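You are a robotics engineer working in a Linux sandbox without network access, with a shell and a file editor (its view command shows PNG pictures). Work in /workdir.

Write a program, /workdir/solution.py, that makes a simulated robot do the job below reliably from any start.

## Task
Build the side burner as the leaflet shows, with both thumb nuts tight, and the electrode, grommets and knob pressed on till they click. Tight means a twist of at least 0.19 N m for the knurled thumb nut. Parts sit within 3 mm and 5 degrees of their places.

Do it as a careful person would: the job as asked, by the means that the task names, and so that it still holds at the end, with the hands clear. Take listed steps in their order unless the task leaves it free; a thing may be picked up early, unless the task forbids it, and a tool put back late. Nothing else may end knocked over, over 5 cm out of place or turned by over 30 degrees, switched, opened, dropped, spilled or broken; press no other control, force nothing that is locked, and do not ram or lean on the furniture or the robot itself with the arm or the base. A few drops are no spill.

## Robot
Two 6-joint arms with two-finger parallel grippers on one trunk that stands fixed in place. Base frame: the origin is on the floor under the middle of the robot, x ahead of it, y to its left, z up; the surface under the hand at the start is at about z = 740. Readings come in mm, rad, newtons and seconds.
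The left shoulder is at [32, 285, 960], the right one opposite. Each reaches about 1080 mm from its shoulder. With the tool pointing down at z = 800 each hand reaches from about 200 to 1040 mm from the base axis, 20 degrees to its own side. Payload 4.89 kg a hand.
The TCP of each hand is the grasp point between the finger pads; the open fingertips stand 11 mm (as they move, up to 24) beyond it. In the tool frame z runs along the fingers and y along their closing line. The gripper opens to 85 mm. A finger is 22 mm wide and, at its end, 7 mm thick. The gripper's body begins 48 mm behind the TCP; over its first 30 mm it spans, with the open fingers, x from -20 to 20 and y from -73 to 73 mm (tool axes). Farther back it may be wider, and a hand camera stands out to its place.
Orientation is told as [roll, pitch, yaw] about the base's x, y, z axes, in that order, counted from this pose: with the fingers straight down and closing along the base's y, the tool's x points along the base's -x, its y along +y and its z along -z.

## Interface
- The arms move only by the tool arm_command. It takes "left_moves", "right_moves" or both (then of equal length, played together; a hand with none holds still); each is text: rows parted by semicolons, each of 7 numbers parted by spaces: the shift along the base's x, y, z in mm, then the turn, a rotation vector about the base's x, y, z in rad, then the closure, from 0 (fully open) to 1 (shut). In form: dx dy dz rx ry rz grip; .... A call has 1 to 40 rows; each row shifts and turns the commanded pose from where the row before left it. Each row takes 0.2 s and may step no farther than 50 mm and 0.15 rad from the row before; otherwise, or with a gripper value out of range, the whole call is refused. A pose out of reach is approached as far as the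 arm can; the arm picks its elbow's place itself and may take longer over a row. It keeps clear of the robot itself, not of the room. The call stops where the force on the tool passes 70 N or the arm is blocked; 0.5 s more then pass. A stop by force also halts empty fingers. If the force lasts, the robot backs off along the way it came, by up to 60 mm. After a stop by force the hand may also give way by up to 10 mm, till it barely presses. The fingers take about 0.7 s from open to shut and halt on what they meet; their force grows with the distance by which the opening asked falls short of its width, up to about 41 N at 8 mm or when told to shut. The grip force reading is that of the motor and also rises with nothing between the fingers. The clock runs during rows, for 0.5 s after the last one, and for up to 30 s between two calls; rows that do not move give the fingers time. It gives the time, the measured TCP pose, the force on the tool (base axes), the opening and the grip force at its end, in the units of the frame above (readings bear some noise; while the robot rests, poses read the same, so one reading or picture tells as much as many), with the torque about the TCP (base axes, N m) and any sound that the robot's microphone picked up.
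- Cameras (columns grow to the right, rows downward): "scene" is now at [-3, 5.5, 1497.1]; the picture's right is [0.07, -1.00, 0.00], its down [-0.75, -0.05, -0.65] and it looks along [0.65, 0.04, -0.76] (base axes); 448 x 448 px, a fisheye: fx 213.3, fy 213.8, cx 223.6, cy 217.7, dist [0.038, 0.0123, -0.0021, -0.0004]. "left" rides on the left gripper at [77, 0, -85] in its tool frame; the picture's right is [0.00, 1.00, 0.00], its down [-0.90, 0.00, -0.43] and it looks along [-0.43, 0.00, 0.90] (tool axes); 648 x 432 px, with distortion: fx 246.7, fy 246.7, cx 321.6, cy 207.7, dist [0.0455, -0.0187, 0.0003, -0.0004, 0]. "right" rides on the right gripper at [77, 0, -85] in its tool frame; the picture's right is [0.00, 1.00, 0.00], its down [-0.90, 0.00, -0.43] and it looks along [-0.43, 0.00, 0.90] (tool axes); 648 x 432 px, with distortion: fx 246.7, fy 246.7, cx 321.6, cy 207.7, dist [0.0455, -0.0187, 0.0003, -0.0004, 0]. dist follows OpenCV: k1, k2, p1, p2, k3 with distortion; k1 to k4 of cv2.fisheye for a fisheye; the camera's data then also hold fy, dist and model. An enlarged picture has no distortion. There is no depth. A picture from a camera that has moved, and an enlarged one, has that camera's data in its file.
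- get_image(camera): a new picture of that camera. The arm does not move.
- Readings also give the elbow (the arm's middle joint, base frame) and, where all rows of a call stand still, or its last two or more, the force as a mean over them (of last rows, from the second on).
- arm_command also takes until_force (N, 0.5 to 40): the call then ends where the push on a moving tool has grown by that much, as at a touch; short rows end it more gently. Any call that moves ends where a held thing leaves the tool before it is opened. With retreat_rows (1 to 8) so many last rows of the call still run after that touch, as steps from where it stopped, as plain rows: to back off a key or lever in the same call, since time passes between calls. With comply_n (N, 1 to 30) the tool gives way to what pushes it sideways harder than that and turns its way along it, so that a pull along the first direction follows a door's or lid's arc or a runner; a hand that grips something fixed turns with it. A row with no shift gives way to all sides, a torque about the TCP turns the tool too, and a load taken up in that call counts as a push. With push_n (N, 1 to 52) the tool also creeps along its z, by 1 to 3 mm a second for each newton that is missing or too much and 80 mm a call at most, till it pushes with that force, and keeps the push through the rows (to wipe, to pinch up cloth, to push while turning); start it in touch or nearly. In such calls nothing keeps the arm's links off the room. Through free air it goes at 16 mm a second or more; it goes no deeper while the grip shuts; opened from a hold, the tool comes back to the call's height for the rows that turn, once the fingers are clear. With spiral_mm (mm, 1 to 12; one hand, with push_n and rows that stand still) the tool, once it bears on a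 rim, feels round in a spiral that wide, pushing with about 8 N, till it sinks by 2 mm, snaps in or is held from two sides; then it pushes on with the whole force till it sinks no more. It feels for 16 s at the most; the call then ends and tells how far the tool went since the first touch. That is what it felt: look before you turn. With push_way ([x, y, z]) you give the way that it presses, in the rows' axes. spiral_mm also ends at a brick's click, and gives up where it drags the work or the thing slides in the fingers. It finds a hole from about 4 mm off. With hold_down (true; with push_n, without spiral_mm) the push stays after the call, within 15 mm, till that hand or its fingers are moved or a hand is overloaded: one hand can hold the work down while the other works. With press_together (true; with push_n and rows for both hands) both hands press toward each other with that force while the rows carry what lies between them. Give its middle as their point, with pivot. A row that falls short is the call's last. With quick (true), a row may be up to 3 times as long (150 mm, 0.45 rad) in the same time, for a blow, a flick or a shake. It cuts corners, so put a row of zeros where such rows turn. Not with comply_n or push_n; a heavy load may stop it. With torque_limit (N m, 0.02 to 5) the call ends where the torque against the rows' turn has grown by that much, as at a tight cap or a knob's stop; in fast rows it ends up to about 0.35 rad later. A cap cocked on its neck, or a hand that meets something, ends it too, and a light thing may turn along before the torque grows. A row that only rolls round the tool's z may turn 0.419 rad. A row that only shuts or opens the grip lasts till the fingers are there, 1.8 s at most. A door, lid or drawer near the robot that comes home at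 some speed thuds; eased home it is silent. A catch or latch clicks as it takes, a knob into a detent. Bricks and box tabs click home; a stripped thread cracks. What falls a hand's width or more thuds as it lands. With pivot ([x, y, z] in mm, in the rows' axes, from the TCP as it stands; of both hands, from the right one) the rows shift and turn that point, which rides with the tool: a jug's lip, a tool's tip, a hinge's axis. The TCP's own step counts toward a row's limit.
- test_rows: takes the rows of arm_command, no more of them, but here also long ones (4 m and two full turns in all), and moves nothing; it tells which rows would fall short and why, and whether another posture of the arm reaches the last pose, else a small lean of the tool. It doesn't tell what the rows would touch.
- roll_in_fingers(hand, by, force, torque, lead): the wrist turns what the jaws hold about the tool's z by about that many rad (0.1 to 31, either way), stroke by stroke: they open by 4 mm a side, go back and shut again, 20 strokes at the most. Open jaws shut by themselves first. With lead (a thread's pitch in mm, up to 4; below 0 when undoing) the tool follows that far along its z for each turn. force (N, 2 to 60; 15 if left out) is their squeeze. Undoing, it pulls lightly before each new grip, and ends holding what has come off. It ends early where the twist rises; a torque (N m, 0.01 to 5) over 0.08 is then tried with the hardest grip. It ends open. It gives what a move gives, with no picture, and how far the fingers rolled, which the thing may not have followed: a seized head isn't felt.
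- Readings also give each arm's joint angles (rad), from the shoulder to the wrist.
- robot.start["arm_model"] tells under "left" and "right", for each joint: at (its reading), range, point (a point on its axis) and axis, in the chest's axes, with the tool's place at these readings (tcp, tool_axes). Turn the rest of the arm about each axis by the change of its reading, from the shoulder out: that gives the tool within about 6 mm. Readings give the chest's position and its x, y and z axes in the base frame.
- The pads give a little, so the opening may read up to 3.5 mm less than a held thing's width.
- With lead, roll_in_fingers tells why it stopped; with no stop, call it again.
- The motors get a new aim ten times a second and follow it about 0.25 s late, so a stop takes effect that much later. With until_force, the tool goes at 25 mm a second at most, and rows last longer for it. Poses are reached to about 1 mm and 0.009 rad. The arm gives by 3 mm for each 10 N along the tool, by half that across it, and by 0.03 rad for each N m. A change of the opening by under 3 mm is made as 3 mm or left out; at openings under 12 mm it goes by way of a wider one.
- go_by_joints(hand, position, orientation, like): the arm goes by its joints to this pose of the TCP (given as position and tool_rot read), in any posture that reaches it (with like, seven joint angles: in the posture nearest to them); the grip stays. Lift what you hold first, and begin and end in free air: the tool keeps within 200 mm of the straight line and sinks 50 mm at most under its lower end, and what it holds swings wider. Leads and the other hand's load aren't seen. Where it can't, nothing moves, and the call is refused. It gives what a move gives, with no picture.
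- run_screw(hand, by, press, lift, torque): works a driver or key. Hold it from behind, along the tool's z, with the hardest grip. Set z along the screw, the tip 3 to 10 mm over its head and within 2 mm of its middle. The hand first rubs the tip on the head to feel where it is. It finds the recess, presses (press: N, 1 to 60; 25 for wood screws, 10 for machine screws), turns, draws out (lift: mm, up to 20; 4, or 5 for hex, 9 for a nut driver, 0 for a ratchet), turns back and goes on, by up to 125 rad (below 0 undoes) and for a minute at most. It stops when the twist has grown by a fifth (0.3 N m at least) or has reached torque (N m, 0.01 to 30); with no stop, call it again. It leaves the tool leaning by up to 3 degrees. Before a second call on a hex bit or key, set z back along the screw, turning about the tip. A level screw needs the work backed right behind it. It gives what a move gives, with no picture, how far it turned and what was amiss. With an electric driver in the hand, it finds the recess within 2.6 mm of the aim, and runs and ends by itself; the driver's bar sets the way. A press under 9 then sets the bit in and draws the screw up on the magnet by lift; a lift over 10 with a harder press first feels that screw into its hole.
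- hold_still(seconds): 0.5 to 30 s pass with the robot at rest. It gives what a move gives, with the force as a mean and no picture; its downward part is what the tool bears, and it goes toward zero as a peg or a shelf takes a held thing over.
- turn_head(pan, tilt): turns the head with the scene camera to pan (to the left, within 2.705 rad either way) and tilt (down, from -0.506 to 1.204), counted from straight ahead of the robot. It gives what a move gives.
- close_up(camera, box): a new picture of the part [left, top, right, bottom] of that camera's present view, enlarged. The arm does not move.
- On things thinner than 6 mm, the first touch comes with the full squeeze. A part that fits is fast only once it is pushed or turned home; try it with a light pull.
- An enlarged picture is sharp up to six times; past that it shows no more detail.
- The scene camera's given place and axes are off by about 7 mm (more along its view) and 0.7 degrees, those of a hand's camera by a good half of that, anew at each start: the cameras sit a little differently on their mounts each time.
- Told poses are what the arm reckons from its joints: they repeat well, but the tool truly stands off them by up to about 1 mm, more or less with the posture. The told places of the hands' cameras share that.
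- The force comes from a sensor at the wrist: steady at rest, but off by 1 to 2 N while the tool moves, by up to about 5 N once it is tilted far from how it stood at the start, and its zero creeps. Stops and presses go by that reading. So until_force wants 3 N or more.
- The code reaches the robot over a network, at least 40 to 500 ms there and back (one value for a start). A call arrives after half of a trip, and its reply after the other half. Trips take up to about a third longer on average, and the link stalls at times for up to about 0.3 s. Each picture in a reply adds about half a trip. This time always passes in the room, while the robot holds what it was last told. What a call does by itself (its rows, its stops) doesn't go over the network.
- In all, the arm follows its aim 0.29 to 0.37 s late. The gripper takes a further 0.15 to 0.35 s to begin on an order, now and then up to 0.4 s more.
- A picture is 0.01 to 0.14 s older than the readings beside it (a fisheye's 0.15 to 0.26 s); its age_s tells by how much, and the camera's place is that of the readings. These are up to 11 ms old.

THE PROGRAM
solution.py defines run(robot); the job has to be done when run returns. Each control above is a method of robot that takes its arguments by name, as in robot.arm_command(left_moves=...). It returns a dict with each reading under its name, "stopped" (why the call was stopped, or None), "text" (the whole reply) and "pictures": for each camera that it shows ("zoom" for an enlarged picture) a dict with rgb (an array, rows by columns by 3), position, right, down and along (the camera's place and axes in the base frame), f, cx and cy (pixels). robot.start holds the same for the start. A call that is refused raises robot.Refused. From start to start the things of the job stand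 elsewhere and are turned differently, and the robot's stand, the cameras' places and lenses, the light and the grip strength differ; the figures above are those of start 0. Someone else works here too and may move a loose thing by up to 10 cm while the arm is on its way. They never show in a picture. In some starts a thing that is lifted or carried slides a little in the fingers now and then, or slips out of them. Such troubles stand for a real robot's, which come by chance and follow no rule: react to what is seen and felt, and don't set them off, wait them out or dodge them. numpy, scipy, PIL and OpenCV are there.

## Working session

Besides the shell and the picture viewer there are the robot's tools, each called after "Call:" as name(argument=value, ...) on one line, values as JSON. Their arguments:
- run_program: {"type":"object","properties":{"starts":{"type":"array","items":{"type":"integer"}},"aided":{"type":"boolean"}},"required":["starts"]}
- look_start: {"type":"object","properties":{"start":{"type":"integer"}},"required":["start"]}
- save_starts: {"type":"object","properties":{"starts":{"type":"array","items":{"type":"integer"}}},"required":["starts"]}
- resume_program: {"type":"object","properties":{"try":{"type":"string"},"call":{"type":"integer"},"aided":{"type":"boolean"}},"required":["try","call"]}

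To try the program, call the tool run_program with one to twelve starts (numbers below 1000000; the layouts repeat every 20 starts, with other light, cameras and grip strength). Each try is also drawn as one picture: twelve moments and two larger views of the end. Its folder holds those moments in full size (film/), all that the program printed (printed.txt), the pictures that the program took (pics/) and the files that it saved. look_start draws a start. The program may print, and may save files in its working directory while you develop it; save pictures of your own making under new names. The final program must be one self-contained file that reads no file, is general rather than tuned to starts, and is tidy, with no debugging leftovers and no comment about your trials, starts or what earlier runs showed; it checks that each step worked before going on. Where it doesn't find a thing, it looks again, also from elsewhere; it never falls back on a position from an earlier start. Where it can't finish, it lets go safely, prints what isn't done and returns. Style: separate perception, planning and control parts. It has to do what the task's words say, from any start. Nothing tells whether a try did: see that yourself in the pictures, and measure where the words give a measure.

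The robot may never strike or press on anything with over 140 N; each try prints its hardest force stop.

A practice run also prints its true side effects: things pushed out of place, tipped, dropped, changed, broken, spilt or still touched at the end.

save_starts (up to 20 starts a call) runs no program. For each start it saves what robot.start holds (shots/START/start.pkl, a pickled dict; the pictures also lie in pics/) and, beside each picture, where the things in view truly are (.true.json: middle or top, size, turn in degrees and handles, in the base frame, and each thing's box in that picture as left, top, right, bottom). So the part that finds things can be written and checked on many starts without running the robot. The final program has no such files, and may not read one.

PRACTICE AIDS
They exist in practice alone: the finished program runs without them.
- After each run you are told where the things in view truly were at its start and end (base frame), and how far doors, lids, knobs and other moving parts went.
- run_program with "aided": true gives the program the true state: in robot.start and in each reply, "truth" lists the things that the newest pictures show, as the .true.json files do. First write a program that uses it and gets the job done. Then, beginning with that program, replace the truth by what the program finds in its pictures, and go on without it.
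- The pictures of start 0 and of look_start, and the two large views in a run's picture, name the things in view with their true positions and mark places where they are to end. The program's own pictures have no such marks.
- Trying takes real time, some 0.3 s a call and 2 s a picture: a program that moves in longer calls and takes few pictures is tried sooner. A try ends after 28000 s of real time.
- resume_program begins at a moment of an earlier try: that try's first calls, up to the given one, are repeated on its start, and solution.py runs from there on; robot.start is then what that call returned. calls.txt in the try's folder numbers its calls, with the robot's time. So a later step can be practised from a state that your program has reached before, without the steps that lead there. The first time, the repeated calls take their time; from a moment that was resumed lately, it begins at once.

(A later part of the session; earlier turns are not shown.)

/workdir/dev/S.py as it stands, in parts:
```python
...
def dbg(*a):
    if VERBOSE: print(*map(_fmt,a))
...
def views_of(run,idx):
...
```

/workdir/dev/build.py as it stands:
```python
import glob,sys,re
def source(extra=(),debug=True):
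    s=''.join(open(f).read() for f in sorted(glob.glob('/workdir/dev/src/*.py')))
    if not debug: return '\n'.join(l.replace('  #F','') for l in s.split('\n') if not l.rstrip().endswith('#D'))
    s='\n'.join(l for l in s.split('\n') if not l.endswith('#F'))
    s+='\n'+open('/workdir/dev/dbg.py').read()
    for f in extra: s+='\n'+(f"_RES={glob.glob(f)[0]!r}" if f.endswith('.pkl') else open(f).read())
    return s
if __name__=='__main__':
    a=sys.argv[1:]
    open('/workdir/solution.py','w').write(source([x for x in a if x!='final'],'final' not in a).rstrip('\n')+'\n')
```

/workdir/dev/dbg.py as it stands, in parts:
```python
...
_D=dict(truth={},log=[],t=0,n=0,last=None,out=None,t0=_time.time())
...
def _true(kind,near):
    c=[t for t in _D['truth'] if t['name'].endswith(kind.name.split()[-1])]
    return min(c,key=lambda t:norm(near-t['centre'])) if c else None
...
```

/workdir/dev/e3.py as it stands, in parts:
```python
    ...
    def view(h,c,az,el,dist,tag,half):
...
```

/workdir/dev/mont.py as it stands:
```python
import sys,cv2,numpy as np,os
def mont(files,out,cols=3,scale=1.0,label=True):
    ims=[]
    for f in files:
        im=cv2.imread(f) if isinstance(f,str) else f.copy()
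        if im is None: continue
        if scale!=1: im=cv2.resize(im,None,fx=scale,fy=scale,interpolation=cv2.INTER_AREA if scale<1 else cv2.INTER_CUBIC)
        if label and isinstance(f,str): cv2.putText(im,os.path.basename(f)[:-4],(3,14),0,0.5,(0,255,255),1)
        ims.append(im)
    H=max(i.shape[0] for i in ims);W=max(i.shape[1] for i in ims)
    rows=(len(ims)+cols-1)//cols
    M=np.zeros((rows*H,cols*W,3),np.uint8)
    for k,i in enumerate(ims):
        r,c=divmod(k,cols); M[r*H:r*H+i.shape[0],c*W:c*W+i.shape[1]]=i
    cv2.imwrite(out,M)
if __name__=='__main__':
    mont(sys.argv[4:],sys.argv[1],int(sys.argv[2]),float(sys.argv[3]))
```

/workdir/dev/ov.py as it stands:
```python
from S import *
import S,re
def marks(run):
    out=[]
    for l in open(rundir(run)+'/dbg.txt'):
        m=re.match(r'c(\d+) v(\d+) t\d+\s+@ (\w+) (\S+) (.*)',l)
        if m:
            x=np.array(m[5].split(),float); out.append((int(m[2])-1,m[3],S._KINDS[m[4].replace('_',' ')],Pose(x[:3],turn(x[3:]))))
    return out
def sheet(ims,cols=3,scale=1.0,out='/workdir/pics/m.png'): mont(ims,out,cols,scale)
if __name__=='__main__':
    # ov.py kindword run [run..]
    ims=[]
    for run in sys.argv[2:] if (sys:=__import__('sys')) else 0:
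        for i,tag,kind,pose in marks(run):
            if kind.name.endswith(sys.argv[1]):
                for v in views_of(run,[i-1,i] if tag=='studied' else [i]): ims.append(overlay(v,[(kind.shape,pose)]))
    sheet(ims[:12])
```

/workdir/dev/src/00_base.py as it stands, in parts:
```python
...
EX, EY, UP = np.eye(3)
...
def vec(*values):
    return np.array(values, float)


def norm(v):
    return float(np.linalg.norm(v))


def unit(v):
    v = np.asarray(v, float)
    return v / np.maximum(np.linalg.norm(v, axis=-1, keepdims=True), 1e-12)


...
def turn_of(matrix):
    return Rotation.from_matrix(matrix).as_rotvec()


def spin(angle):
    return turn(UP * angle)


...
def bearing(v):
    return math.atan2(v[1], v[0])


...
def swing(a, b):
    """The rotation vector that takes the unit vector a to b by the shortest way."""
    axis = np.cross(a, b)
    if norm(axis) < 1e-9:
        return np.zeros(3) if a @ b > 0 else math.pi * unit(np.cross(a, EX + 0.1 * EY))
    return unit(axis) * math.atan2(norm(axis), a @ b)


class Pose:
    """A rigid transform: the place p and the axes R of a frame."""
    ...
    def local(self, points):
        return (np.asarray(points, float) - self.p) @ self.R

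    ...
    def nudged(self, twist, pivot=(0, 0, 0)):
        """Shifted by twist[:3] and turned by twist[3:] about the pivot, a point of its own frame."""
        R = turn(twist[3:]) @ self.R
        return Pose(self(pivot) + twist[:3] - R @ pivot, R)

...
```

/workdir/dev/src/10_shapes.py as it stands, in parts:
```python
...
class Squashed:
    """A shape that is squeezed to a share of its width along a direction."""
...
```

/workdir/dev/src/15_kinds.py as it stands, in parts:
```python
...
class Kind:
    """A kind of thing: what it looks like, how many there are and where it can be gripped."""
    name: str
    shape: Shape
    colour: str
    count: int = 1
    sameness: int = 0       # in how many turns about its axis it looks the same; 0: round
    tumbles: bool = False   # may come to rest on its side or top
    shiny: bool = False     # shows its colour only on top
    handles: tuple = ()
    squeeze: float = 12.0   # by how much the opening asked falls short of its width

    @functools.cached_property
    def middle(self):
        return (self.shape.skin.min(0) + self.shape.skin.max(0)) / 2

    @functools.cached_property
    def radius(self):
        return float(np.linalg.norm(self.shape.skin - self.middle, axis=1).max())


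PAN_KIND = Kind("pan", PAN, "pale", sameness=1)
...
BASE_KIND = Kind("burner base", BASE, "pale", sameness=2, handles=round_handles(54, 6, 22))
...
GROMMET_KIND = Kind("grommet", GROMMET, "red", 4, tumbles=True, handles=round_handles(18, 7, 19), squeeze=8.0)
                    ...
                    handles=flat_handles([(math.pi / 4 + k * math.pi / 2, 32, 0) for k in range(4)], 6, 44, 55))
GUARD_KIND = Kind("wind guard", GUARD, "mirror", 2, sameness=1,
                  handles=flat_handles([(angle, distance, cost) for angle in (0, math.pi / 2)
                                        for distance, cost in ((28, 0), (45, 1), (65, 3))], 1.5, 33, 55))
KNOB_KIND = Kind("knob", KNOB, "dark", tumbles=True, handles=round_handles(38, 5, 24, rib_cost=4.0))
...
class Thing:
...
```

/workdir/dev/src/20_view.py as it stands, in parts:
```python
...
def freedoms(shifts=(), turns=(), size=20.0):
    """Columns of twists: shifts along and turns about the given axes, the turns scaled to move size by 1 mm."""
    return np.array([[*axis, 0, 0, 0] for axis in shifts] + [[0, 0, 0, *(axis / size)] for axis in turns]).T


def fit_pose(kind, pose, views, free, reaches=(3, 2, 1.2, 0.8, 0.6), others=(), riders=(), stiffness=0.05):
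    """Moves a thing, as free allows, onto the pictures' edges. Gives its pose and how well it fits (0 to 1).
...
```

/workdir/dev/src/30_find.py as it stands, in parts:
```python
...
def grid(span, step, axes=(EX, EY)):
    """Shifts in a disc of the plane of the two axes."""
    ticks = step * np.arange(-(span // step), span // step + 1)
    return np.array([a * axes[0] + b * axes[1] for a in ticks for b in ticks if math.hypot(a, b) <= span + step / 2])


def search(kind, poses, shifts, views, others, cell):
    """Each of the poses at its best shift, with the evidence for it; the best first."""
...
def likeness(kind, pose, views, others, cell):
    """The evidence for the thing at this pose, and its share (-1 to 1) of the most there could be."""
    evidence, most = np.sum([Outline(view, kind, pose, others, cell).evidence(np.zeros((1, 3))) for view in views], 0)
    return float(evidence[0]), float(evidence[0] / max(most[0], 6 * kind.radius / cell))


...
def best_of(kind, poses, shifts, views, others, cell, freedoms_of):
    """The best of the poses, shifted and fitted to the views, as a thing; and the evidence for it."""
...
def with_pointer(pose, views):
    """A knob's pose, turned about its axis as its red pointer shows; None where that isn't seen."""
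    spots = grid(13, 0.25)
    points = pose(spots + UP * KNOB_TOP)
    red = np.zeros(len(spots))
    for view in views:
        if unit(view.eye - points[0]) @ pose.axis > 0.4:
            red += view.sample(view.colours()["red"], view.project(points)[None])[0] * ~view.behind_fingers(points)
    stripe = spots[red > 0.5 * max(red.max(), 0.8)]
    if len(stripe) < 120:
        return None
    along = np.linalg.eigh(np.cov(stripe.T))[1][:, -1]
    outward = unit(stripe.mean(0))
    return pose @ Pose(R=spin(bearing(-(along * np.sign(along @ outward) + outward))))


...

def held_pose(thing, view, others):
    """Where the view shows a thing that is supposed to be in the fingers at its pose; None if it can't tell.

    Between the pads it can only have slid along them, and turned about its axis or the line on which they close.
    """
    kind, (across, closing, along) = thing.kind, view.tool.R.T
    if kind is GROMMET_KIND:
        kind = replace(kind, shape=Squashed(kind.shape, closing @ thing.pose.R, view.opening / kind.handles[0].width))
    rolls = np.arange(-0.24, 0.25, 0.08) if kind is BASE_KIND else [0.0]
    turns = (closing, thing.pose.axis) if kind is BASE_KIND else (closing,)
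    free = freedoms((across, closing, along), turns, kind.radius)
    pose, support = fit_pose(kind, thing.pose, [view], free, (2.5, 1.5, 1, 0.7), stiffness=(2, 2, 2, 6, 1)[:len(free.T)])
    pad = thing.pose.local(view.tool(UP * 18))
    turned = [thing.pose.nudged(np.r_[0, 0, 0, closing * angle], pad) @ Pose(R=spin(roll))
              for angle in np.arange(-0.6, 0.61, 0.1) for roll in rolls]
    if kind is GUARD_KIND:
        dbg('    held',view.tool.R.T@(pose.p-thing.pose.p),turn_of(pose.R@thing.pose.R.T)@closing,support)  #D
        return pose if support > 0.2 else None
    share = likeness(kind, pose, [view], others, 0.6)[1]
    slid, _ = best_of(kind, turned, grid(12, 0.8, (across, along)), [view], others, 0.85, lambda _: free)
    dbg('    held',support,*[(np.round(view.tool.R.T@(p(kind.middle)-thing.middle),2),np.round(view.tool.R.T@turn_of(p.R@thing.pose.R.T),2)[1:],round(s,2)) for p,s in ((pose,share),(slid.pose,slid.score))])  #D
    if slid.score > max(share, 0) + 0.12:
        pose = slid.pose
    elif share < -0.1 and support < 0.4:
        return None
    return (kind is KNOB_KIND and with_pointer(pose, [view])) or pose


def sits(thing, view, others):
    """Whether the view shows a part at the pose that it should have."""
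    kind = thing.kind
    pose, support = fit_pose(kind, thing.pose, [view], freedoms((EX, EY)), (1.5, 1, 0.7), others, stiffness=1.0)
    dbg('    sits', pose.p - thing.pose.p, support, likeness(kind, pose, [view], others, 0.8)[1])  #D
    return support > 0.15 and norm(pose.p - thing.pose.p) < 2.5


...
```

```bash
cd /workdir/dev; python - <<'E'
p='src/30_find.py'; s=open(p).read()
a=s.index("def held_pose("); b=s.index("def sits(")
s=s[:a]+'''def held_pose(thing, view, others):
    """Where the view shows a thing that is supposed to be in the fingers at its pose; None if it can't tell.

    Between the pads it can only have slid along them, and turned about its axis or the line on which they close.
    """
    kind, (across, closing, along) = thing.kind, view.tool.R.T
    rolls = np.arange(-0.24, 0.25, 0.08) if kind is BASE_KIND else [0.0]
    free = freedoms((across, closing, along), (closing, thing.pose.axis)[:min(2, len(rolls))], kind.radius)
    if kind is GROMMET_KIND:
        kind = replace(kind, shape=Squashed(kind.shape, closing @ thing.pose.R, view.opening / kind.handles[0].width))
    elif kind.colour == PAN_KIND.colour:
        kind = replace(kind, colour=None)
    pose, support = fit_pose(kind, thing.pose, [view], free[:, :3] if kind.tumbles else free, (2.5, 1.5, 1, 0.7), stiffness=3)
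    if kind is GUARD_KIND:
        dbg('    held',view.tool.R.T@(pose.p-thing.pose.p),turn_of(pose.R@thing.pose.R.T)@closing,support)  #D
        return pose if support > 0.2 else None
    pad = thing.pose.local(view.tool(UP * 18))
    turned = [thing.pose.nudged(np.r_[0, 0, 0, closing * angle], pad) @ Pose(R=spin(roll))
              for angle in np.arange(-0.6, 0.61, 0.1) for roll in rolls]
    slid, _ = best_of(kind, turned, grid(12, 0.8, (across, along)), [view], others, 0.85, lambda _: free)
    slid, more = fit_pose(kind, slid.pose, [view], free, (0.7,))
    dbg('    held',*[(np.round(view.tool.R.T@(p(kind.middle)-thing.middle),2),np.round(view.tool.R.T@turn_of(p.R@thing.pose.R.T),2)[1:],round(e,2),round(likeness(kind,p,[view],others,0.6)[1],2)) for p,e in ((pose,support),(slid,more))])  #D
    if more > support + 0.08:
        pose, support = slid, more
    if kind is KNOB_KIND:
        pose = with_pointer(pose, [view]) or pose
    return pose if support > 0.3 else None


'''+s[b:]
s=s.replace('''    outward = unit(stripe.mean(0))
    return pose @ Pose(R=spin(bearing(-(along * np.sign(along @ outward) + outward))))''','''    outward = unit(stripe.mean(0))
    return pose @ Pose(R=spin(bearing(-(along * np.sign(along @ outward) + 0.25 * outward))))''')
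open(p,'w').write(s)
p='src/15_kinds.py'; s=open(p).read()
s=s.replace('GUARD, "mirror", 2','GUARD, None, 2').replace("    colour: str\n","    colour: str             # None: it has no colour to go by\n")
open(p,'w').write(s)
E
cat > t12.py <<'E'
# held_pose from perturbed guesses
from ov import *
import S,sys
rng=np.random.default_rng(0)
for run in sys.argv[2:]:
    for i,tag,kind,pose in marks(run):
        if tag=='held' and kind.name.endswith(sys.argv[1]):
            v,=views_of(run,[i]); S._D['truth']=v.truth
            across,closing,along=v.tool.R.T; out=[]
            oth=[Thing(PAN_KIND,Pose((pose.p[0],pose.p[1],790)))]
            S.VERBOSE=True; ref=held_pose(Thing(kind,pose),v,oth); S.VERBOSE=False
            t=S._true(kind,pose.p)
            if ref is None: print('NONE'); continue
            for k in range(5):
                a=rng.uniform(-.25,.25); d=across*rng.uniform(-4,4)+along*rng.uniform(-6,2)
                g=ref.nudged(np.r_[d,closing*a],ref.local(v.tool(UP*18)))
                p=held_pose(Thing(kind,g),v,oth)
                out.append('None' if p is None else f"{norm(p.p-ref.p):.1f}/{norm(swing(p.axis,ref.axis)):.2f}")
            print(run,i,kind.name,np.round(vec(*t['centre'])-ref(kind.middle),1),round(math.degrees(ref.tilt),1),round(math.degrees(ref.yaw),1),'true',t['tilt'],t['yaw'],*out)
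E
python t12.py "" 019_start102 > /tmp/a.txt & python t12.py "" 019_start113 >/tmp/b.txt; wait; cat /tmp/a.txt /tmp/b.txt
```

```text
    held ([0.01 -0.02 -0.0] [0.0 -0.0] 0.59 0.26) ([-0.02 -0.01 -0.01] [0.01 -0.0] 0.59 0.3)
019_start102 29 burner base [0.6 0.1 1. ] 0.7 88.0 true 0 88.0 0.0/0.00 0.0/0.00 0.1/0.01 0.0/0.00 0.0/0.00
    held ([0.1 0.5 -1.3] [0.0 0.0] 0.62 -0.12) ([-1.6 0.5 -9.0] [-0.5 -0.0] 0.43 -0.05)
019_start102 36 thumb nut [ 1.5 -0.5 -1.3] 0.3 -2.0 true 1 -14.0 0.6/0.03 10.1/0.57 1.7/0.19 0.6/0.03 0.6/0.03
    held ([0.07 -0.2 -1.2] [0.0 0.0] 0.68 -0.24) ([0.1 -0.2 -1.6] [-0.03 -0.0] 0.73 -0.15)
019_start102 43 thumb nut [-0.   0.5 -1.3] 0.0 -1.2 true 1 -129.0 0.4/0.03 3.3/0.11 0.4/0.03 1.2/0.07 0.4/0.03
    held ([0.01 -0.0 -0.01] [0.0 0.0] 0.77 0.) ([-12.7 -0.2 -6.1] [-0.7 -0.0] 0.32 0.)
019_start102 50 electrode [-0.5 -0.5  0.2] 90.7 -119.8 true 90 152.0 4.5/0.20 3.9/0.21 3.4/0.13 1.8/0.08 None
    held ([-0.1 -0.0 0.2] [0.0 0.0] 0.57 -0.02) ([-12.4 -0.1 7.0] [-0.5 -0.0] 0.52 0.07)
019_start102 56 electrode [ 0.6  1.  -0. ] 0.9 -17.0 true 1 165.0 14.8/0.61 14.0/0.60 14.7/0.61 22.7/0.46 2.5/0.03
    held ([-0.3 0.9 0.4] [0.0 0.0] 0.71 0.67) ([-1.3 0.9 1.9] [0.01 0.0] 0.73 0.67)
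019_start102 63 grommet [0.3 1.  1.5] 1.2 28.2 true 0 78.0 1.7/0.04 1.8/0.01 0.6/0.00 0.5/0.04 1.8/0.01
    held ([0.6 0.6 -0.8] [0.0 0.0] 0.61 0.69) ([2.8 0.5 -4.1] [-0.01 0.0] 0.71 0.7)
019_start102 70 grommet [-0.4 -0.1  0.6] 2.6 13.7 true 1 111.0 0.0/0.00 0.0/0.00 0.0/0.00 0.0/0.00 0.0/0.00
    held ([-0.2 0.7 0.4] [0.0 0.0] 0.7 0.65) ([-1.4 0.8 2.1] [0.0 0.0] 0.73 0.65)
019_start102 77 grommet [-0.3 -0.1  0.9] 1.9 13.1 true 0 -157.0 1.5/0.02 2.1/0.00 2.0/0.00 2.1/0.00 2.0/0.00
    held ([-0.3 1.0 0.5] [0.0 0.0] 0.7 0.63) ([-1.4 0.9 2.0] [0.01 -0.0] 0.73 0.65)
019_start102 86 grommet [0.5 0.1 0.4] 1.4 43.1 true 1 -65.0 2.7/0.08 1.8/0.01 1.8/0.01 1.4/0.11 1.8/0.01
    held ([0.01 0.0 -0.02] [-0.0 0.0] 0.69 0.53) ([-0.04 0.01 0.04] [-0.01 -0.0] 0.71 0.54)
019_start102 93 flame ring [ 0.7 -0.3 -0. ] 0.6 -1.1 true 1 26.0 0.3/0.00 0.1/0.01 0.1/0.01 0.1/0.01 0.1/0.01
    held ([-0.02 -0.0 0.03] [-0.0 0.0] 0.82 0.75) ([-0.0 -0.0 0.0] [-0.0 0.0] 0.82 0.71)
019_start102 100 burner cap [0.8 0.2 0.7] 0.3 -46.7 true 0 -77.0 0.0/0.00 0.3/0.00 0.0/0.00 0.0/0.00 0.0/0.00
    held ([-0.05 -0.01 0.02] [-0.01 -0.0] 0.42 0.56) ([-0.02 0.0 0.01] [-0.0 0.0] 0.43 0.53)
019_start102 107 pan support [0.2 0.6 0.2] 5.0 -1.1 true 6 179.0 0.2/0.00 1.7/0.00 0.1/0.00 0.4/0.01 1.9/0.07
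    held [0.00623 -0.000521 0.0114] 0. 0.403
019_start102 114 wind guard [ 1.8 -1.7 -0.7] 0.3 88.6 true 0 178.0 5.5/0.18 5.7/0.09 3.2/0.05 1.2/0.04 3.6/0.01
    held [-0.00158 0.0 -0.00131] -0. 0.311
019_start102 121 wind guard [0.8 1.  0.1] 0.3 177.9 true 0 -92.0 2.1/0.05 12.2/0.24 8.5/0.16 0.7/0.03 10.1/0.21
    held ([0.01 -0.0 -0.01] [0.0 0.0] 0.62 0.47) ([-0.1 0.01 0.1] [0.0 -0.0] 0.63 0.5)
019_start102 128 knob [ 0.1  0.2 -0.1] 0.5 -91.3 true 0 -92.0 0.2/0.00 0.2/0.00 0.2/0.00 0.2/0.00 0.2/0.00
    held ([-0.9 0.2 2.4] [0.01 -0.04] 0.42 0.02) ([-0.9 0.2 2.4] [0.01 -0.06] 0.52 0.26)
019_start113 29 burner base [-0.4 -0.6  0.5] 0.7 -178.8 true 0 1.0 0.0/0.00 0.0/0.00 0.1/0.00 0.0/0.00 0.0/0.02
    held ([-0.6 0.2 -0.1] [0.03 0.01] 0.23 -0.42) ([-0.7 0.07 2.3] [0.09 -0.08] 0.5 0.21)
019_start113 32 burner base [ 0.3 -1.5  0. ] 5.4 -177.9 true 5 2.0 0.1/0.01 0.0/0.00 0.0/0.00 0.1/0.02 0.8/0.01
    held ([-0.7 0.1 0.2] [0.04 0.02] 0.24 -0.39) ([-0.7 0.02 2.2] [0.09 -0.08] 0.52 0.23)
019_start113 35 burner base [-0.1 -1.2  0.3] 5.0 -177.5 true 5 2.0 0.0/0.00 0.1/0.02 0.0/0.00 0.1/0.02 0.1/0.02
    held ([0.7 0.01 -0.9] [0.03 0.01] 0.4 0.) ([9.9 0.0 -4.4] [-0.6 0.0] 0.14 0.06)
019_start113 38 burner base [ 0.3 -1.1  1.7] 4.0 155.5 true 4 -18.0 None None None None 2.8/0.03
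    held ([-0.03 -0.1 0.04] [-0.0 0.01] 0.6 0.41) ([-0.06 -0.1 0.07] [-0.0 0.01] 0.6 0.4)
019_start113 42 burner base [ 0.1 -1.1  0.6] 0.3 177.4 true 1 -3.0 0.0/0.00 0.1/0.02 0.0/0.00 0.1/0.00 0.1/0.02
    held ([0.2 -0.1 -1.3] [0.0 0.0] 0.68 -0.16) ([-0.8 -0.1 -11.4] [-0.6 0.0] 0.35 -0.16)
019_start113 49 thumb nut [ 0.6  0.5 -1.6] 0.4 42.9 true 0 151.0 0.8/0.04 0.5/0.02 0.5/0.00 0.6/0.04 0.6/0.02
    held ([-0.2 -0.0 0.2] [0.0 0.0] 0.78 0.) ([-13.4 0.6 -7.3] [-0.6 0.0] 0.1 -0.08)
019_start113 70 thumb nut [ 1.2  1.  -0.3] 0.8 30.1 true 1 -165.0 None None None None 6.3/0.15
    held ([0.8 0.1 -0.7] [0.0 0.0] 0.59 -0.19) ([0.7 0.1 -0.9] [-0.03 -0.0] 0.63 -0.14)
019_start113 74 thumb nut [ 0.8 -1.7 -0.2] 0.1 -2.0 true 1 -167.0 0.4/0.03 0.4/0.03 5.4/0.24 0.4/0.03 4.7/0.22
    held ([0.07 0.0 -0.09] [0.0 0.0] 0.68 -0.02) ([3.5 0.4 -18.1] [-0.6 -0.0] 0.55 -0.08)
019_start113 81 electrode [ 0.8  1.2 -0.2] 1.0 57.8 true 0 -122.0 2.3/0.08 17.8/0.62 1.6/0.03 1.8/0.11 1.3/0.03
    held ([0.3 -0.06 -0.2] [0.0 0.0] 0.71 0.64) ([0.5 -0.02 -0.6] [-0.02 0.0] 0.74 0.64)
019_start113 88 grommet [-0.7  0.3  0.7] 0.5 -77.0 true 0 8.0 1.2/0.04 0.4/0.02 0.4/0.02 4.9/0.05 0.4/0.02
    held ([-0.02 0.8 0.09] [0.0 0.0] 0.71 0.63) ([-0.3 0.8 0.5] [0.0 -0.0] 0.72 0.64)
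019_start113 95 grommet [-0.3  0.4  1.3] 2.7 27.4 true 2 45.0 0.4/0.00 0.5/0.00 0.4/0.00 0.5/0.00 0.5/0.00
    held ([0.2 0.5 -0.3] [0.0 0.0] 0.65 0.61) ([0.6 0.6 -1.1] [-0.06 0.0] 0.69 0.62)
019_start113 102 grommet [0.3 0.6 0.7] 1.5 -32.1 true 1 140.0 2.5/0.10 0.8/0.06 0.8/0.06 0.8/0.06 0.8/0.06
    held ([0.1 -0.4 -0.09] [0.0 0.0] 0.74 0.74) ([0.2 -0.4 -0.2] [-0.01 0.0] 0.74 0.74)
019_start113 109 grommet [ 0.2 -0.5  1.2] 4.2 58.1 true 2 154.0 0.1/0.01 0.1/0.01 2.1/0.05 0.1/0.01 2.4/0.01
    held ([0.02 -0.0 -0.02] [0.0 -0.0] 0.67 0.46) ([0.01 -0.01 0.05] [-0.02 -0.0] 0.69 0.5)
019_start113 116 flame ring [ 0.5 -1.   0.7] 0.5 -32.4 true 0 -15.0 0.2/0.02 0.2/0.02 0.2/0.02 0.1/0.00 0.2/0.02
    held ([-0.06 -0.0 0.09] [-0.0 0.0] 0.81 0.72) ([-0.1 -0.01 0.1] [-0.0 0.0] 0.81 0.76)
019_start113 123 burner cap [-0.2 -0.9  1.1] 0.3 -46.8 true 1 168.0 0.1/0.00 0.1/0.00 0.1/0.00 0.1/0.00 0.1/0.00
    held ([0.2 -0.2 -0.3] [-0.01 0.0] 0.49 0.62) ([0.3 -0.3 -1.2] [-0.03 -0.0] 0.56 0.68)
019_start113 130 pan support [ 0.8 -0.9  1.3] 0.6 87.9 true 0 -92.0 1.9/0.04 1.4/0.04 0.9/0.02 1.4/0.03 1.0/0.02
    held [-0.00285 -0.000772 -0.00526] -0. 0.43
019_start113 137 wind guard [ 1.4  0.4 -0.4] 0.2 177.7 true 0 -92.0 5.0/0.16 2.6/0.01 7.2/0.08 5.9/0.17 13.1/0.25
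    held [-0.00355 0.000538 -0.00649] -0. 0.537
019_start113 159 wind guard [-0.1  0.8  0.2] 0.5 -92.6 true 0 -3.0 6.6/0.04 7.2/0.10 6.9/0.09 4.9/0.07 14.4/0.19
    held ([0.01 -0.07 0.0] [0.0 0.0] 0.49 0.36) ([-0.7 -0.1 1.1] [-0.06 0.0] 0.55 0.41)
019_start113 166 knob [ 0.1  1.5 -0.6] 0.4 -9.2 true 5 -1.0 1.9/0.06 1.5/0.04 1.7/0.05 1.9/0.06 1.9/0.06
```

```bash
cd /workdir/dev; python - <<'E'
p='src/30_find.py'; s=open(p).read()
a=s.index("def held_pose("); b=s.index("def sits(")
s=s[:a]+'''def held_pose(thing, view, others):
    """Where the view shows a thing that is supposed to be in the fingers at its pose; None if it can't tell.

    Between the pads it can only have slid along them, and turned about its axis or the line on which they close.
    """
    kind, (across, closing, along) = thing.kind, view.tool.R.T
    rolls = np.arange(-0.16, 0.17, 0.08) if kind is BASE_KIND else [0.0]
    free = freedoms((across, closing, along), (closing, thing.pose.axis)[:min(2, len(rolls))], kind.radius)
    if kind is GROMMET_KIND:
        kind = replace(kind, shape=Squashed(kind.shape, closing @ thing.pose.R, view.opening / kind.handles[0].width))
    pad = thing.pose.local(view.tool(UP * 18))
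    turned = [thing.pose.nudged(np.r_[0, 0, 0, closing * angle], pad) @ Pose(R=spin(roll))
              for angle in np.arange(-0.32, 0.33, 0.08) for roll in rolls]
    slid = [pose for _, pose in search(kind, turned, grid(7, 0.8, (across, along)), [view], others, 0.85)[:9]]
    fits = [fit_pose(kind, pose, [view], free, (2.5, 1.5, 1, 0.7), stiffness=3) for pose in slid]
    fits.append(fit_pose(kind, thing.pose, [view], free[:, :3], (2.5, 1.5, 1, 0.7), stiffness=3))

    def merit(fit):
        turned_by = norm(turn_of(fit[0].R @ thing.pose.R.T))
        return fit[1] - 0.015 * norm(fit[0](pad) - thing.pose(pad)) - 0.2 * turned_by - 0.04 * (turned_by > 1e-6)

    pose, support = max(fits, key=merit)
    dbg('    held',*[(np.round(view.tool.R.T@(p(pad)-thing.pose(pad)),2),np.round(view.tool.R.T@turn_of(p.R@thing.pose.R.T),2)[1:],round(e,2)) for p,e in (fits[-1],max(fits[:-1],key=merit))])  #D
    if kind is KNOB_KIND:
        pose = with_pointer(pose, [view]) or pose
    return pose if support > 0.25 else None


'''+s[b:]
open(p,'w').write(s)
E
python t12.py "" 019_start102 > /tmp/a.txt & python t12.py "" 019_start113 >/tmp/b.txt; wait; cat /tmp/a.txt /tmp/b.txt | paste - - | sed 's/019_start//; s/ held//'
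```

```text
    ([-0.01 -0.0 0.0] [0.0 0.0] 0.59) ([-0.08 -0.01 0.3] [-0.02 -0.0] 0.6)	102 29 burner base [0.6 0.1 1. ] 0.5 87.8 true 0 88.0 0.0/0.00 0.1/0.00 0.0/0.01 0.0/0.01 0.2/0.01
    ([0.1 0.5 -1.3] [0.0 0.0] 0.62) ([0.1 0.5 -1.5] [-0.03 -0.0] 0.65)	102 36 thumb nut [ 1.5 -0.5 -1.3] 0.3 -2.0 true 1 -14.0 1.5/0.01 0.5/0.02 2.3/0.00 0.8/0.04 2.1/0.01
    ([0.07 -0.2 -1.2] [0.0 0.0] 0.68) ([-0.3 -0.1 -0.9] [-0.04 -0.0] 0.72)	102 43 thumb nut [-0.   0.5 -1.3] 0.0 -1.2 true 1 -129.0 0.6/0.03 0.3/0.02 1.5/0.05 1.2/0.07 0.3/0.03
    ([0.01 -0.0 -0.01] [0.0 0.0] 0.77) ([-5.8 1.0 -3.4] [0.2 0.0] 0.3)	102 50 electrode [-0.5 -0.5  0.2] 90.7 -119.8 true 90 152.0 4.5/0.20 3.9/0.21 3.4/0.13 1.8/0.08 9.9/0.15
    ([-0.1 -0.0 0.2] [0.0 0.0] 0.57) ([-1.8 -0.06 2.0] [0.03 -0.0] 0.55)	102 56 electrode [ 0.6  1.  -0. ] 0.9 -17.0 true 1 165.0 6.6/0.05 1.1/0.04 3.0/0.15 0.7/0.01 2.5/0.03
    ([-0.3 0.9 0.4] [0.0 0.0] 0.71) ([-0.2 0.9 0.5] [-0.06 -0.0] 0.74)	102 63 grommet [0.3 1.  1.5] 1.2 28.2 true 0 78.0 1.7/0.04 3.3/0.04 0.6/0.00 0.5/0.04 3.2/0.01
    ([0.6 0.6 -0.8] [0.0 0.0] 0.61) ([1.1 0.6 -1.5] [-0.01 0.0] 0.64)	102 70 grommet [-1.9 -1.7  3.9] 2.9 13.7 true 1 111.0 9.5/0.21 1.0/0.02 2.3/0.01 3.1/0.01 2.4/0.01
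    ([-0.2 0.7 0.4] [0.0 0.0] 0.7) ([-1.1 0.7 1.5] [-0.0 0.0] 0.72)	102 77 grommet [-0.3 -0.1  0.9] 1.9 13.1 true 0 -157.0 1.5/0.02 2.7/0.00 0.5/0.00 1.2/0.13 0.4/0.00
    ([-0.3 1.0 0.5] [0.0 0.0] 0.7) ([-2.9 0.9 4.3] [-0.07 -0.0] 0.7)	102 86 grommet [0.5 0.1 0.4] 1.4 43.1 true 1 -65.0 2.7/0.08 1.8/0.07 2.0/0.05 1.4/0.11 2.6/0.05
    ([0.0 0.01 0.03] [0.0 0.0] 0.7) ([0.01 0.0 -0.02] [-0.0 0.0] 0.69)	102 93 flame ring [ 0.7 -0.3  0. ] 0.6 -1.1 true 1 26.0 0.7/0.01 0.0/0.00 0.3/0.01 0.1/0.01 0.2/0.00
    ([-0.01 -0.0 0.01] [0.0 0.0] 0.82) ([0.1 0.01 -0.2] [0.0 -0.0] 0.82)	102 100 burner cap [0.8 0.2 0.7] 0.3 -46.7 true 0 -77.0 0.2/0.00 0.4/0.01 0.1/0.00 0.4/0.01 0.2/0.00
    ([0.01 0.01 0.03] [0.0 0.0] 0.43) ([0.1 -0.01 0.2] [-0.01 0.0] 0.42)	102 107 pan support [0.2 0.5 0.2] 5.3 -1.1 true 6 179.0 2.1/0.08 0.3/0.01 0.1/0.00 0.4/0.01 2.0/0.07
    ([0.0 -0.0 0.0] [0.0 0.0] 0.4) ([-2.4 0.2 3.2] [-0.08 0.0] 0.38)	102 114 wind guard [ 1.8 -1.7 -0.7] 0.3 88.6 true 0 178.0 13.2/0.50 5.7/0.09 3.2/0.05 1.2/0.04 3.6/0.01
    ([-0.0 -0.0 -0.0] [0.0 0.0] 0.31) ([-7.4 -0.6 1.1] [0.2 0.0] 0.53)	102 121 wind guard [-4.3  1.9 -7.7] 13.0 178.0 true 0 -92.0 12.8/0.04 10.9/0.08 10.9/0.00 5.1/0.03 10.4/0.21
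    ([0.01 -0.0 -0.01] [0.0 0.0] 0.62) ([0.2 0.0 -0.2] [0.0 -0.0] 0.62)	102 128 knob [ 0.1  0.2 -0.1] 0.5 -91.3 true 0 -92.0 0.0/0.00 0.0/0.00 0.1/0.00 0.1/0.00 0.2/0.00
    ([-0.9 0.2 2.5] [0.0 0.0] 0.39) ([-0.8 -0.01 2.4] [-0.0 -0.07] 0.54)	113 29 burner base [-0.3 -0.7  0.5] 0.2 -178.5 true 0 1.0 0.0/0.00 0.0/0.00 0.0/0.00 0.0/0.00 0.0/0.01
    ([-1.1 0.2 -0.6] [0.0 0.0] 0.22) ([-0.6 -0.1 1.9] [0.1 -0.07] 0.5)	113 32 burner base [ 0.2 -1.5 -0. ] 6.3 -178.2 true 5 2.0 0.1/0.01 0.0/0.00 0.0/0.00 0.0/0.00 0.0/0.00
    ([-1.0 0.1 -0.7] [0.0 0.0] 0.23) ([-0.6 -0.2 1.9] [0.1 -0.08] 0.52)	113 35 burner base [-0.2 -1.1  0.2] 6.0 -177.9 true 5 2.0 0.0/0.00 0.0/0.00 0.1/0.01 0.0/0.01 0.0/0.00
    ([-0.1 0.0 0.1] [0.0 0.0] 0.33) ([0.2 -1.8 4.2] [-0.3 -0.2] 0.21)	113 38 burner base [-0.2 -0.4  2.7] 2.5 155.9 true 4 -18.0 None None 2.2/0.10 None 2.4/0.04
    ([0.0 0.0 0.0] [0.0 0.0] 0.57) ([-0.03 -0.08 0.04] [-0.0 0.01] 0.6)	113 42 burner base [ 0.1 -1.2  0.6] 0.2 177.8 true 1 -3.0 0.2/0.01 0.2/0.01 0.1/0.00 0.1/0.01 0.1/0.01
    ([0.2 -0.1 -1.3] [0.0 0.0] 0.68) ([-0.3 -0.1 -0.8] [-0.03 0.0] 0.69)	113 49 thumb nut [ 0.6  0.5 -1.6] 0.4 42.9 true 0 151.0 0.8/0.04 1.5/0.00 0.5/0.00 0.6/0.04 0.6/0.03
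    ([-0.2 -0.0 0.2] [0.0 0.0] 0.78) ([-6.1 0.2 -3.1] [0.1 0.0] 0.19)	113 70 thumb nut [ 1.2  1.  -0.3] 0.8 30.1 true 1 -165.0 9.0/0.21 None 0.6/0.18 5.5/0.16 6.3/0.15
    ([0.8 0.1 -0.7] [0.0 0.0] 0.59) ([0.9 0.1 -1.0] [-0.03 -0.0] 0.63)	113 74 thumb nut [ 0.8 -1.7 -0.2] 0.1 -2.0 true 1 -167.0 0.7/0.04 1.0/0.04 0.4/0.03 1.0/0.04 0.4/0.03
    ([0.07 0.0 -0.09] [0.0 0.0] 0.68) ([1.1 0.02 -1.3] [-0.02 -0.0] 0.68)	113 81 electrode [ 0.8  1.2 -0.2] 1.0 57.8 true 0 -122.0 1.1/0.02 2.0/0.02 3.5/0.05 3.8/0.05 4.5/0.07
    ([0.3 -0.06 -0.2] [0.0 0.0] 0.71) ([0.4 -0.07 -0.3] [-0.02 -0.0] 0.73)	113 88 grommet [-0.7  0.3  0.7] 0.5 -77.0 true 0 8.0 1.2/0.04 1.6/0.00 0.3/0.02 4.9/0.05 3.4/0.01
    ([-0.02 0.8 0.09] [0.0 0.0] 0.71) ([-1.0 0.8 1.6] [-0.01 0.0] 0.69)	113 95 grommet [-0.3  0.4  1.3] 2.7 27.4 true 2 45.0 0.0/0.00 1.6/0.00 2.3/0.00 1.1/0.01 0.3/0.00
    ([0.2 0.5 -0.3] [0.0 0.0] 0.65) ([0.5 0.5 -0.4] [-0.06 0.0] 0.67)	113 102 grommet [0.3 0.6 0.7] 1.5 -32.1 true 1 140.0 2.5/0.10 0.5/0.02 2.0/0.05 5.7/0.19 0.6/0.03
    ([0.1 -0.4 -0.09] [0.0 0.0] 0.74) ([0.1 -0.4 -0.09] [-0.0 -0.0] 0.74)	113 109 grommet [ 0.2 -0.5  1.2] 4.2 58.1 true 2 154.0 0.3/0.01 0.7/0.01 2.1/0.05 1.2/0.01 2.4/0.01
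    ([0.04 -0.01 -0.04] [0.0 0.0] 0.67) ([0.02 -0.0 -0.02] [0.0 -0.0] 0.67)	113 116 flame ring [ 0.5 -1.   0.6] 0.5 -32.4 true 0 -15.0 1.8/0.04 0.7/0.01 0.8/0.03 1.3/0.03 0.9/0.03
    ([-0.02 -0.0 0.02] [0.0 0.0] 0.81) ([-0.04 -0.0 0.05] [-0.0 -0.0] 0.81)	113 123 burner cap [-0.1 -1.   1. ] 0.4 -46.8 true 1 168.0 0.1/0.00 0.4/0.01 0.3/0.00 0.1/0.00 0.4/0.01
    ([-0.01 0.01 0.0] [0.0 0.0] 0.49) ([0.3 -0.2 -0.1] [-0.01 0.0] 0.49)	113 130 pan support [ 0.6 -0.9  1.6] 0.3 87.9 true 0 -92.0 2.7/0.07 1.8/0.05 0.9/0.02 1.5/0.03 0.6/0.01
    ([-0.0 -0.0 -0.0] [0.0 0.0] 0.43) ([-2.4 0.2 -6.4] [-0.0 0.0] 0.46)	113 137 wind guard [ 1.4  0.4 -0.4] 0.2 177.7 true 0 -92.0 5.0/0.16 2.6/0.01 7.2/0.08 6.0/0.17 13.1/0.25
    ([0.0 0.0 0.0] [0.0 0.0] 0.54) ([-4.8 0.2 -5.6] [-0.0 -0.0] 0.53)	113 159 wind guard [-0.1  0.8  0.2] 0.5 -92.6 true 0 -3.0 6.6/0.04 7.2/0.10 6.9/0.09 4.9/0.07 14.4/0.19
    ([0.01 -0.07 0.0] [0.0 0.0] 0.49) ([-0.5 -0.05 0.8] [-0.03 0.0] 0.53)	113 166 knob [ 0.1  1.5 -0.6] 0.4 -9.2 true 5 -1.0 1.0/0.03 1.9/0.05 1.4/0.04 1.0/0.03 1.8/0.04
```

```bash
cd /workdir/dev; python - <<'E'
p='src/30_find.py'; s=open(p).read()
a=s.index("    pad = thing.pose.local(view.tool(UP * 18))"); b=s.index("    def merit(fit):")
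s=s[:a]+'''    reaches, pad = (2.5, 1.5, 1, 0.7), thing.pose.local(view.tool(UP * 18))
    fits = [fit_pose(kind, thing.pose, [view], free[:, :3], reaches, stiffness=3)]
    if kind is not GUARD_KIND:
        turned = [thing.pose.nudged(np.r_[0, 0, 0, closing * angle], pad) @ Pose(R=spin(roll))
                  for angle in np.arange(-0.32, 0.33, 0.08) for roll in rolls]
        slid = search(kind, turned, grid(7, 0.8, (across, along)), [view], others, 0.85)[:9]
        fits += [fit_pose(kind, pose, [view], free, reaches, stiffness=3) for _, pose in slid]

'''+s[b:]
s=s.replace("for p,e in (fits[-1],max(fits[:-1],key=merit))])","for p,e in (fits[0],max(fits[1:] or fits,key=merit))])")
s=s.replace("return pose if support > 0.25 else None","return pose if support > 0.2 else None")
open(p,'w').write(s)
E
python t12.py "" 019_start102 | tail -6; python build.py; python -c "import ast;ast.parse(open('/workdir/solution.py').read())"
```

```text
    held ([0.0 -0.0 0.0] [0.0 0.0] 0.4) ([0.0 -0.0 0.0] [0.0 0.0] 0.4)
019_start102 114 wind guard [ 1.8 -1.7 -0.7] 0.3 88.6 true 0 178.0 5.5/0.18 5.7/0.09 3.2/0.05 1.2/0.04 3.6/0.01
    held ([-0.0 -0.0 -0.0] [0.0 0.0] 0.31) ([-0.0 -0.0 -0.0] [0.0 0.0] 0.31)
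019_start102 121 wind guard [0.8 1.  0.1] 0.3 177.9 true 0 -92.0 2.1/0.04 12.3/0.24 8.5/0.16 0.9/0.04 10.1/0.21
    held ([0.01 -0.0 -0.01] [0.0 0.0] 0.62) ([0.2 0.0 -0.2] [0.0 -0.0] 0.62)
019_start102 128 knob [ 0.1  0.2 -0.1] 0.5 -91.3 true 0 -92.0 0.0/0.00 0.0/0.00 0.1/0.00 0.1/0.00 0.2/0.00
```

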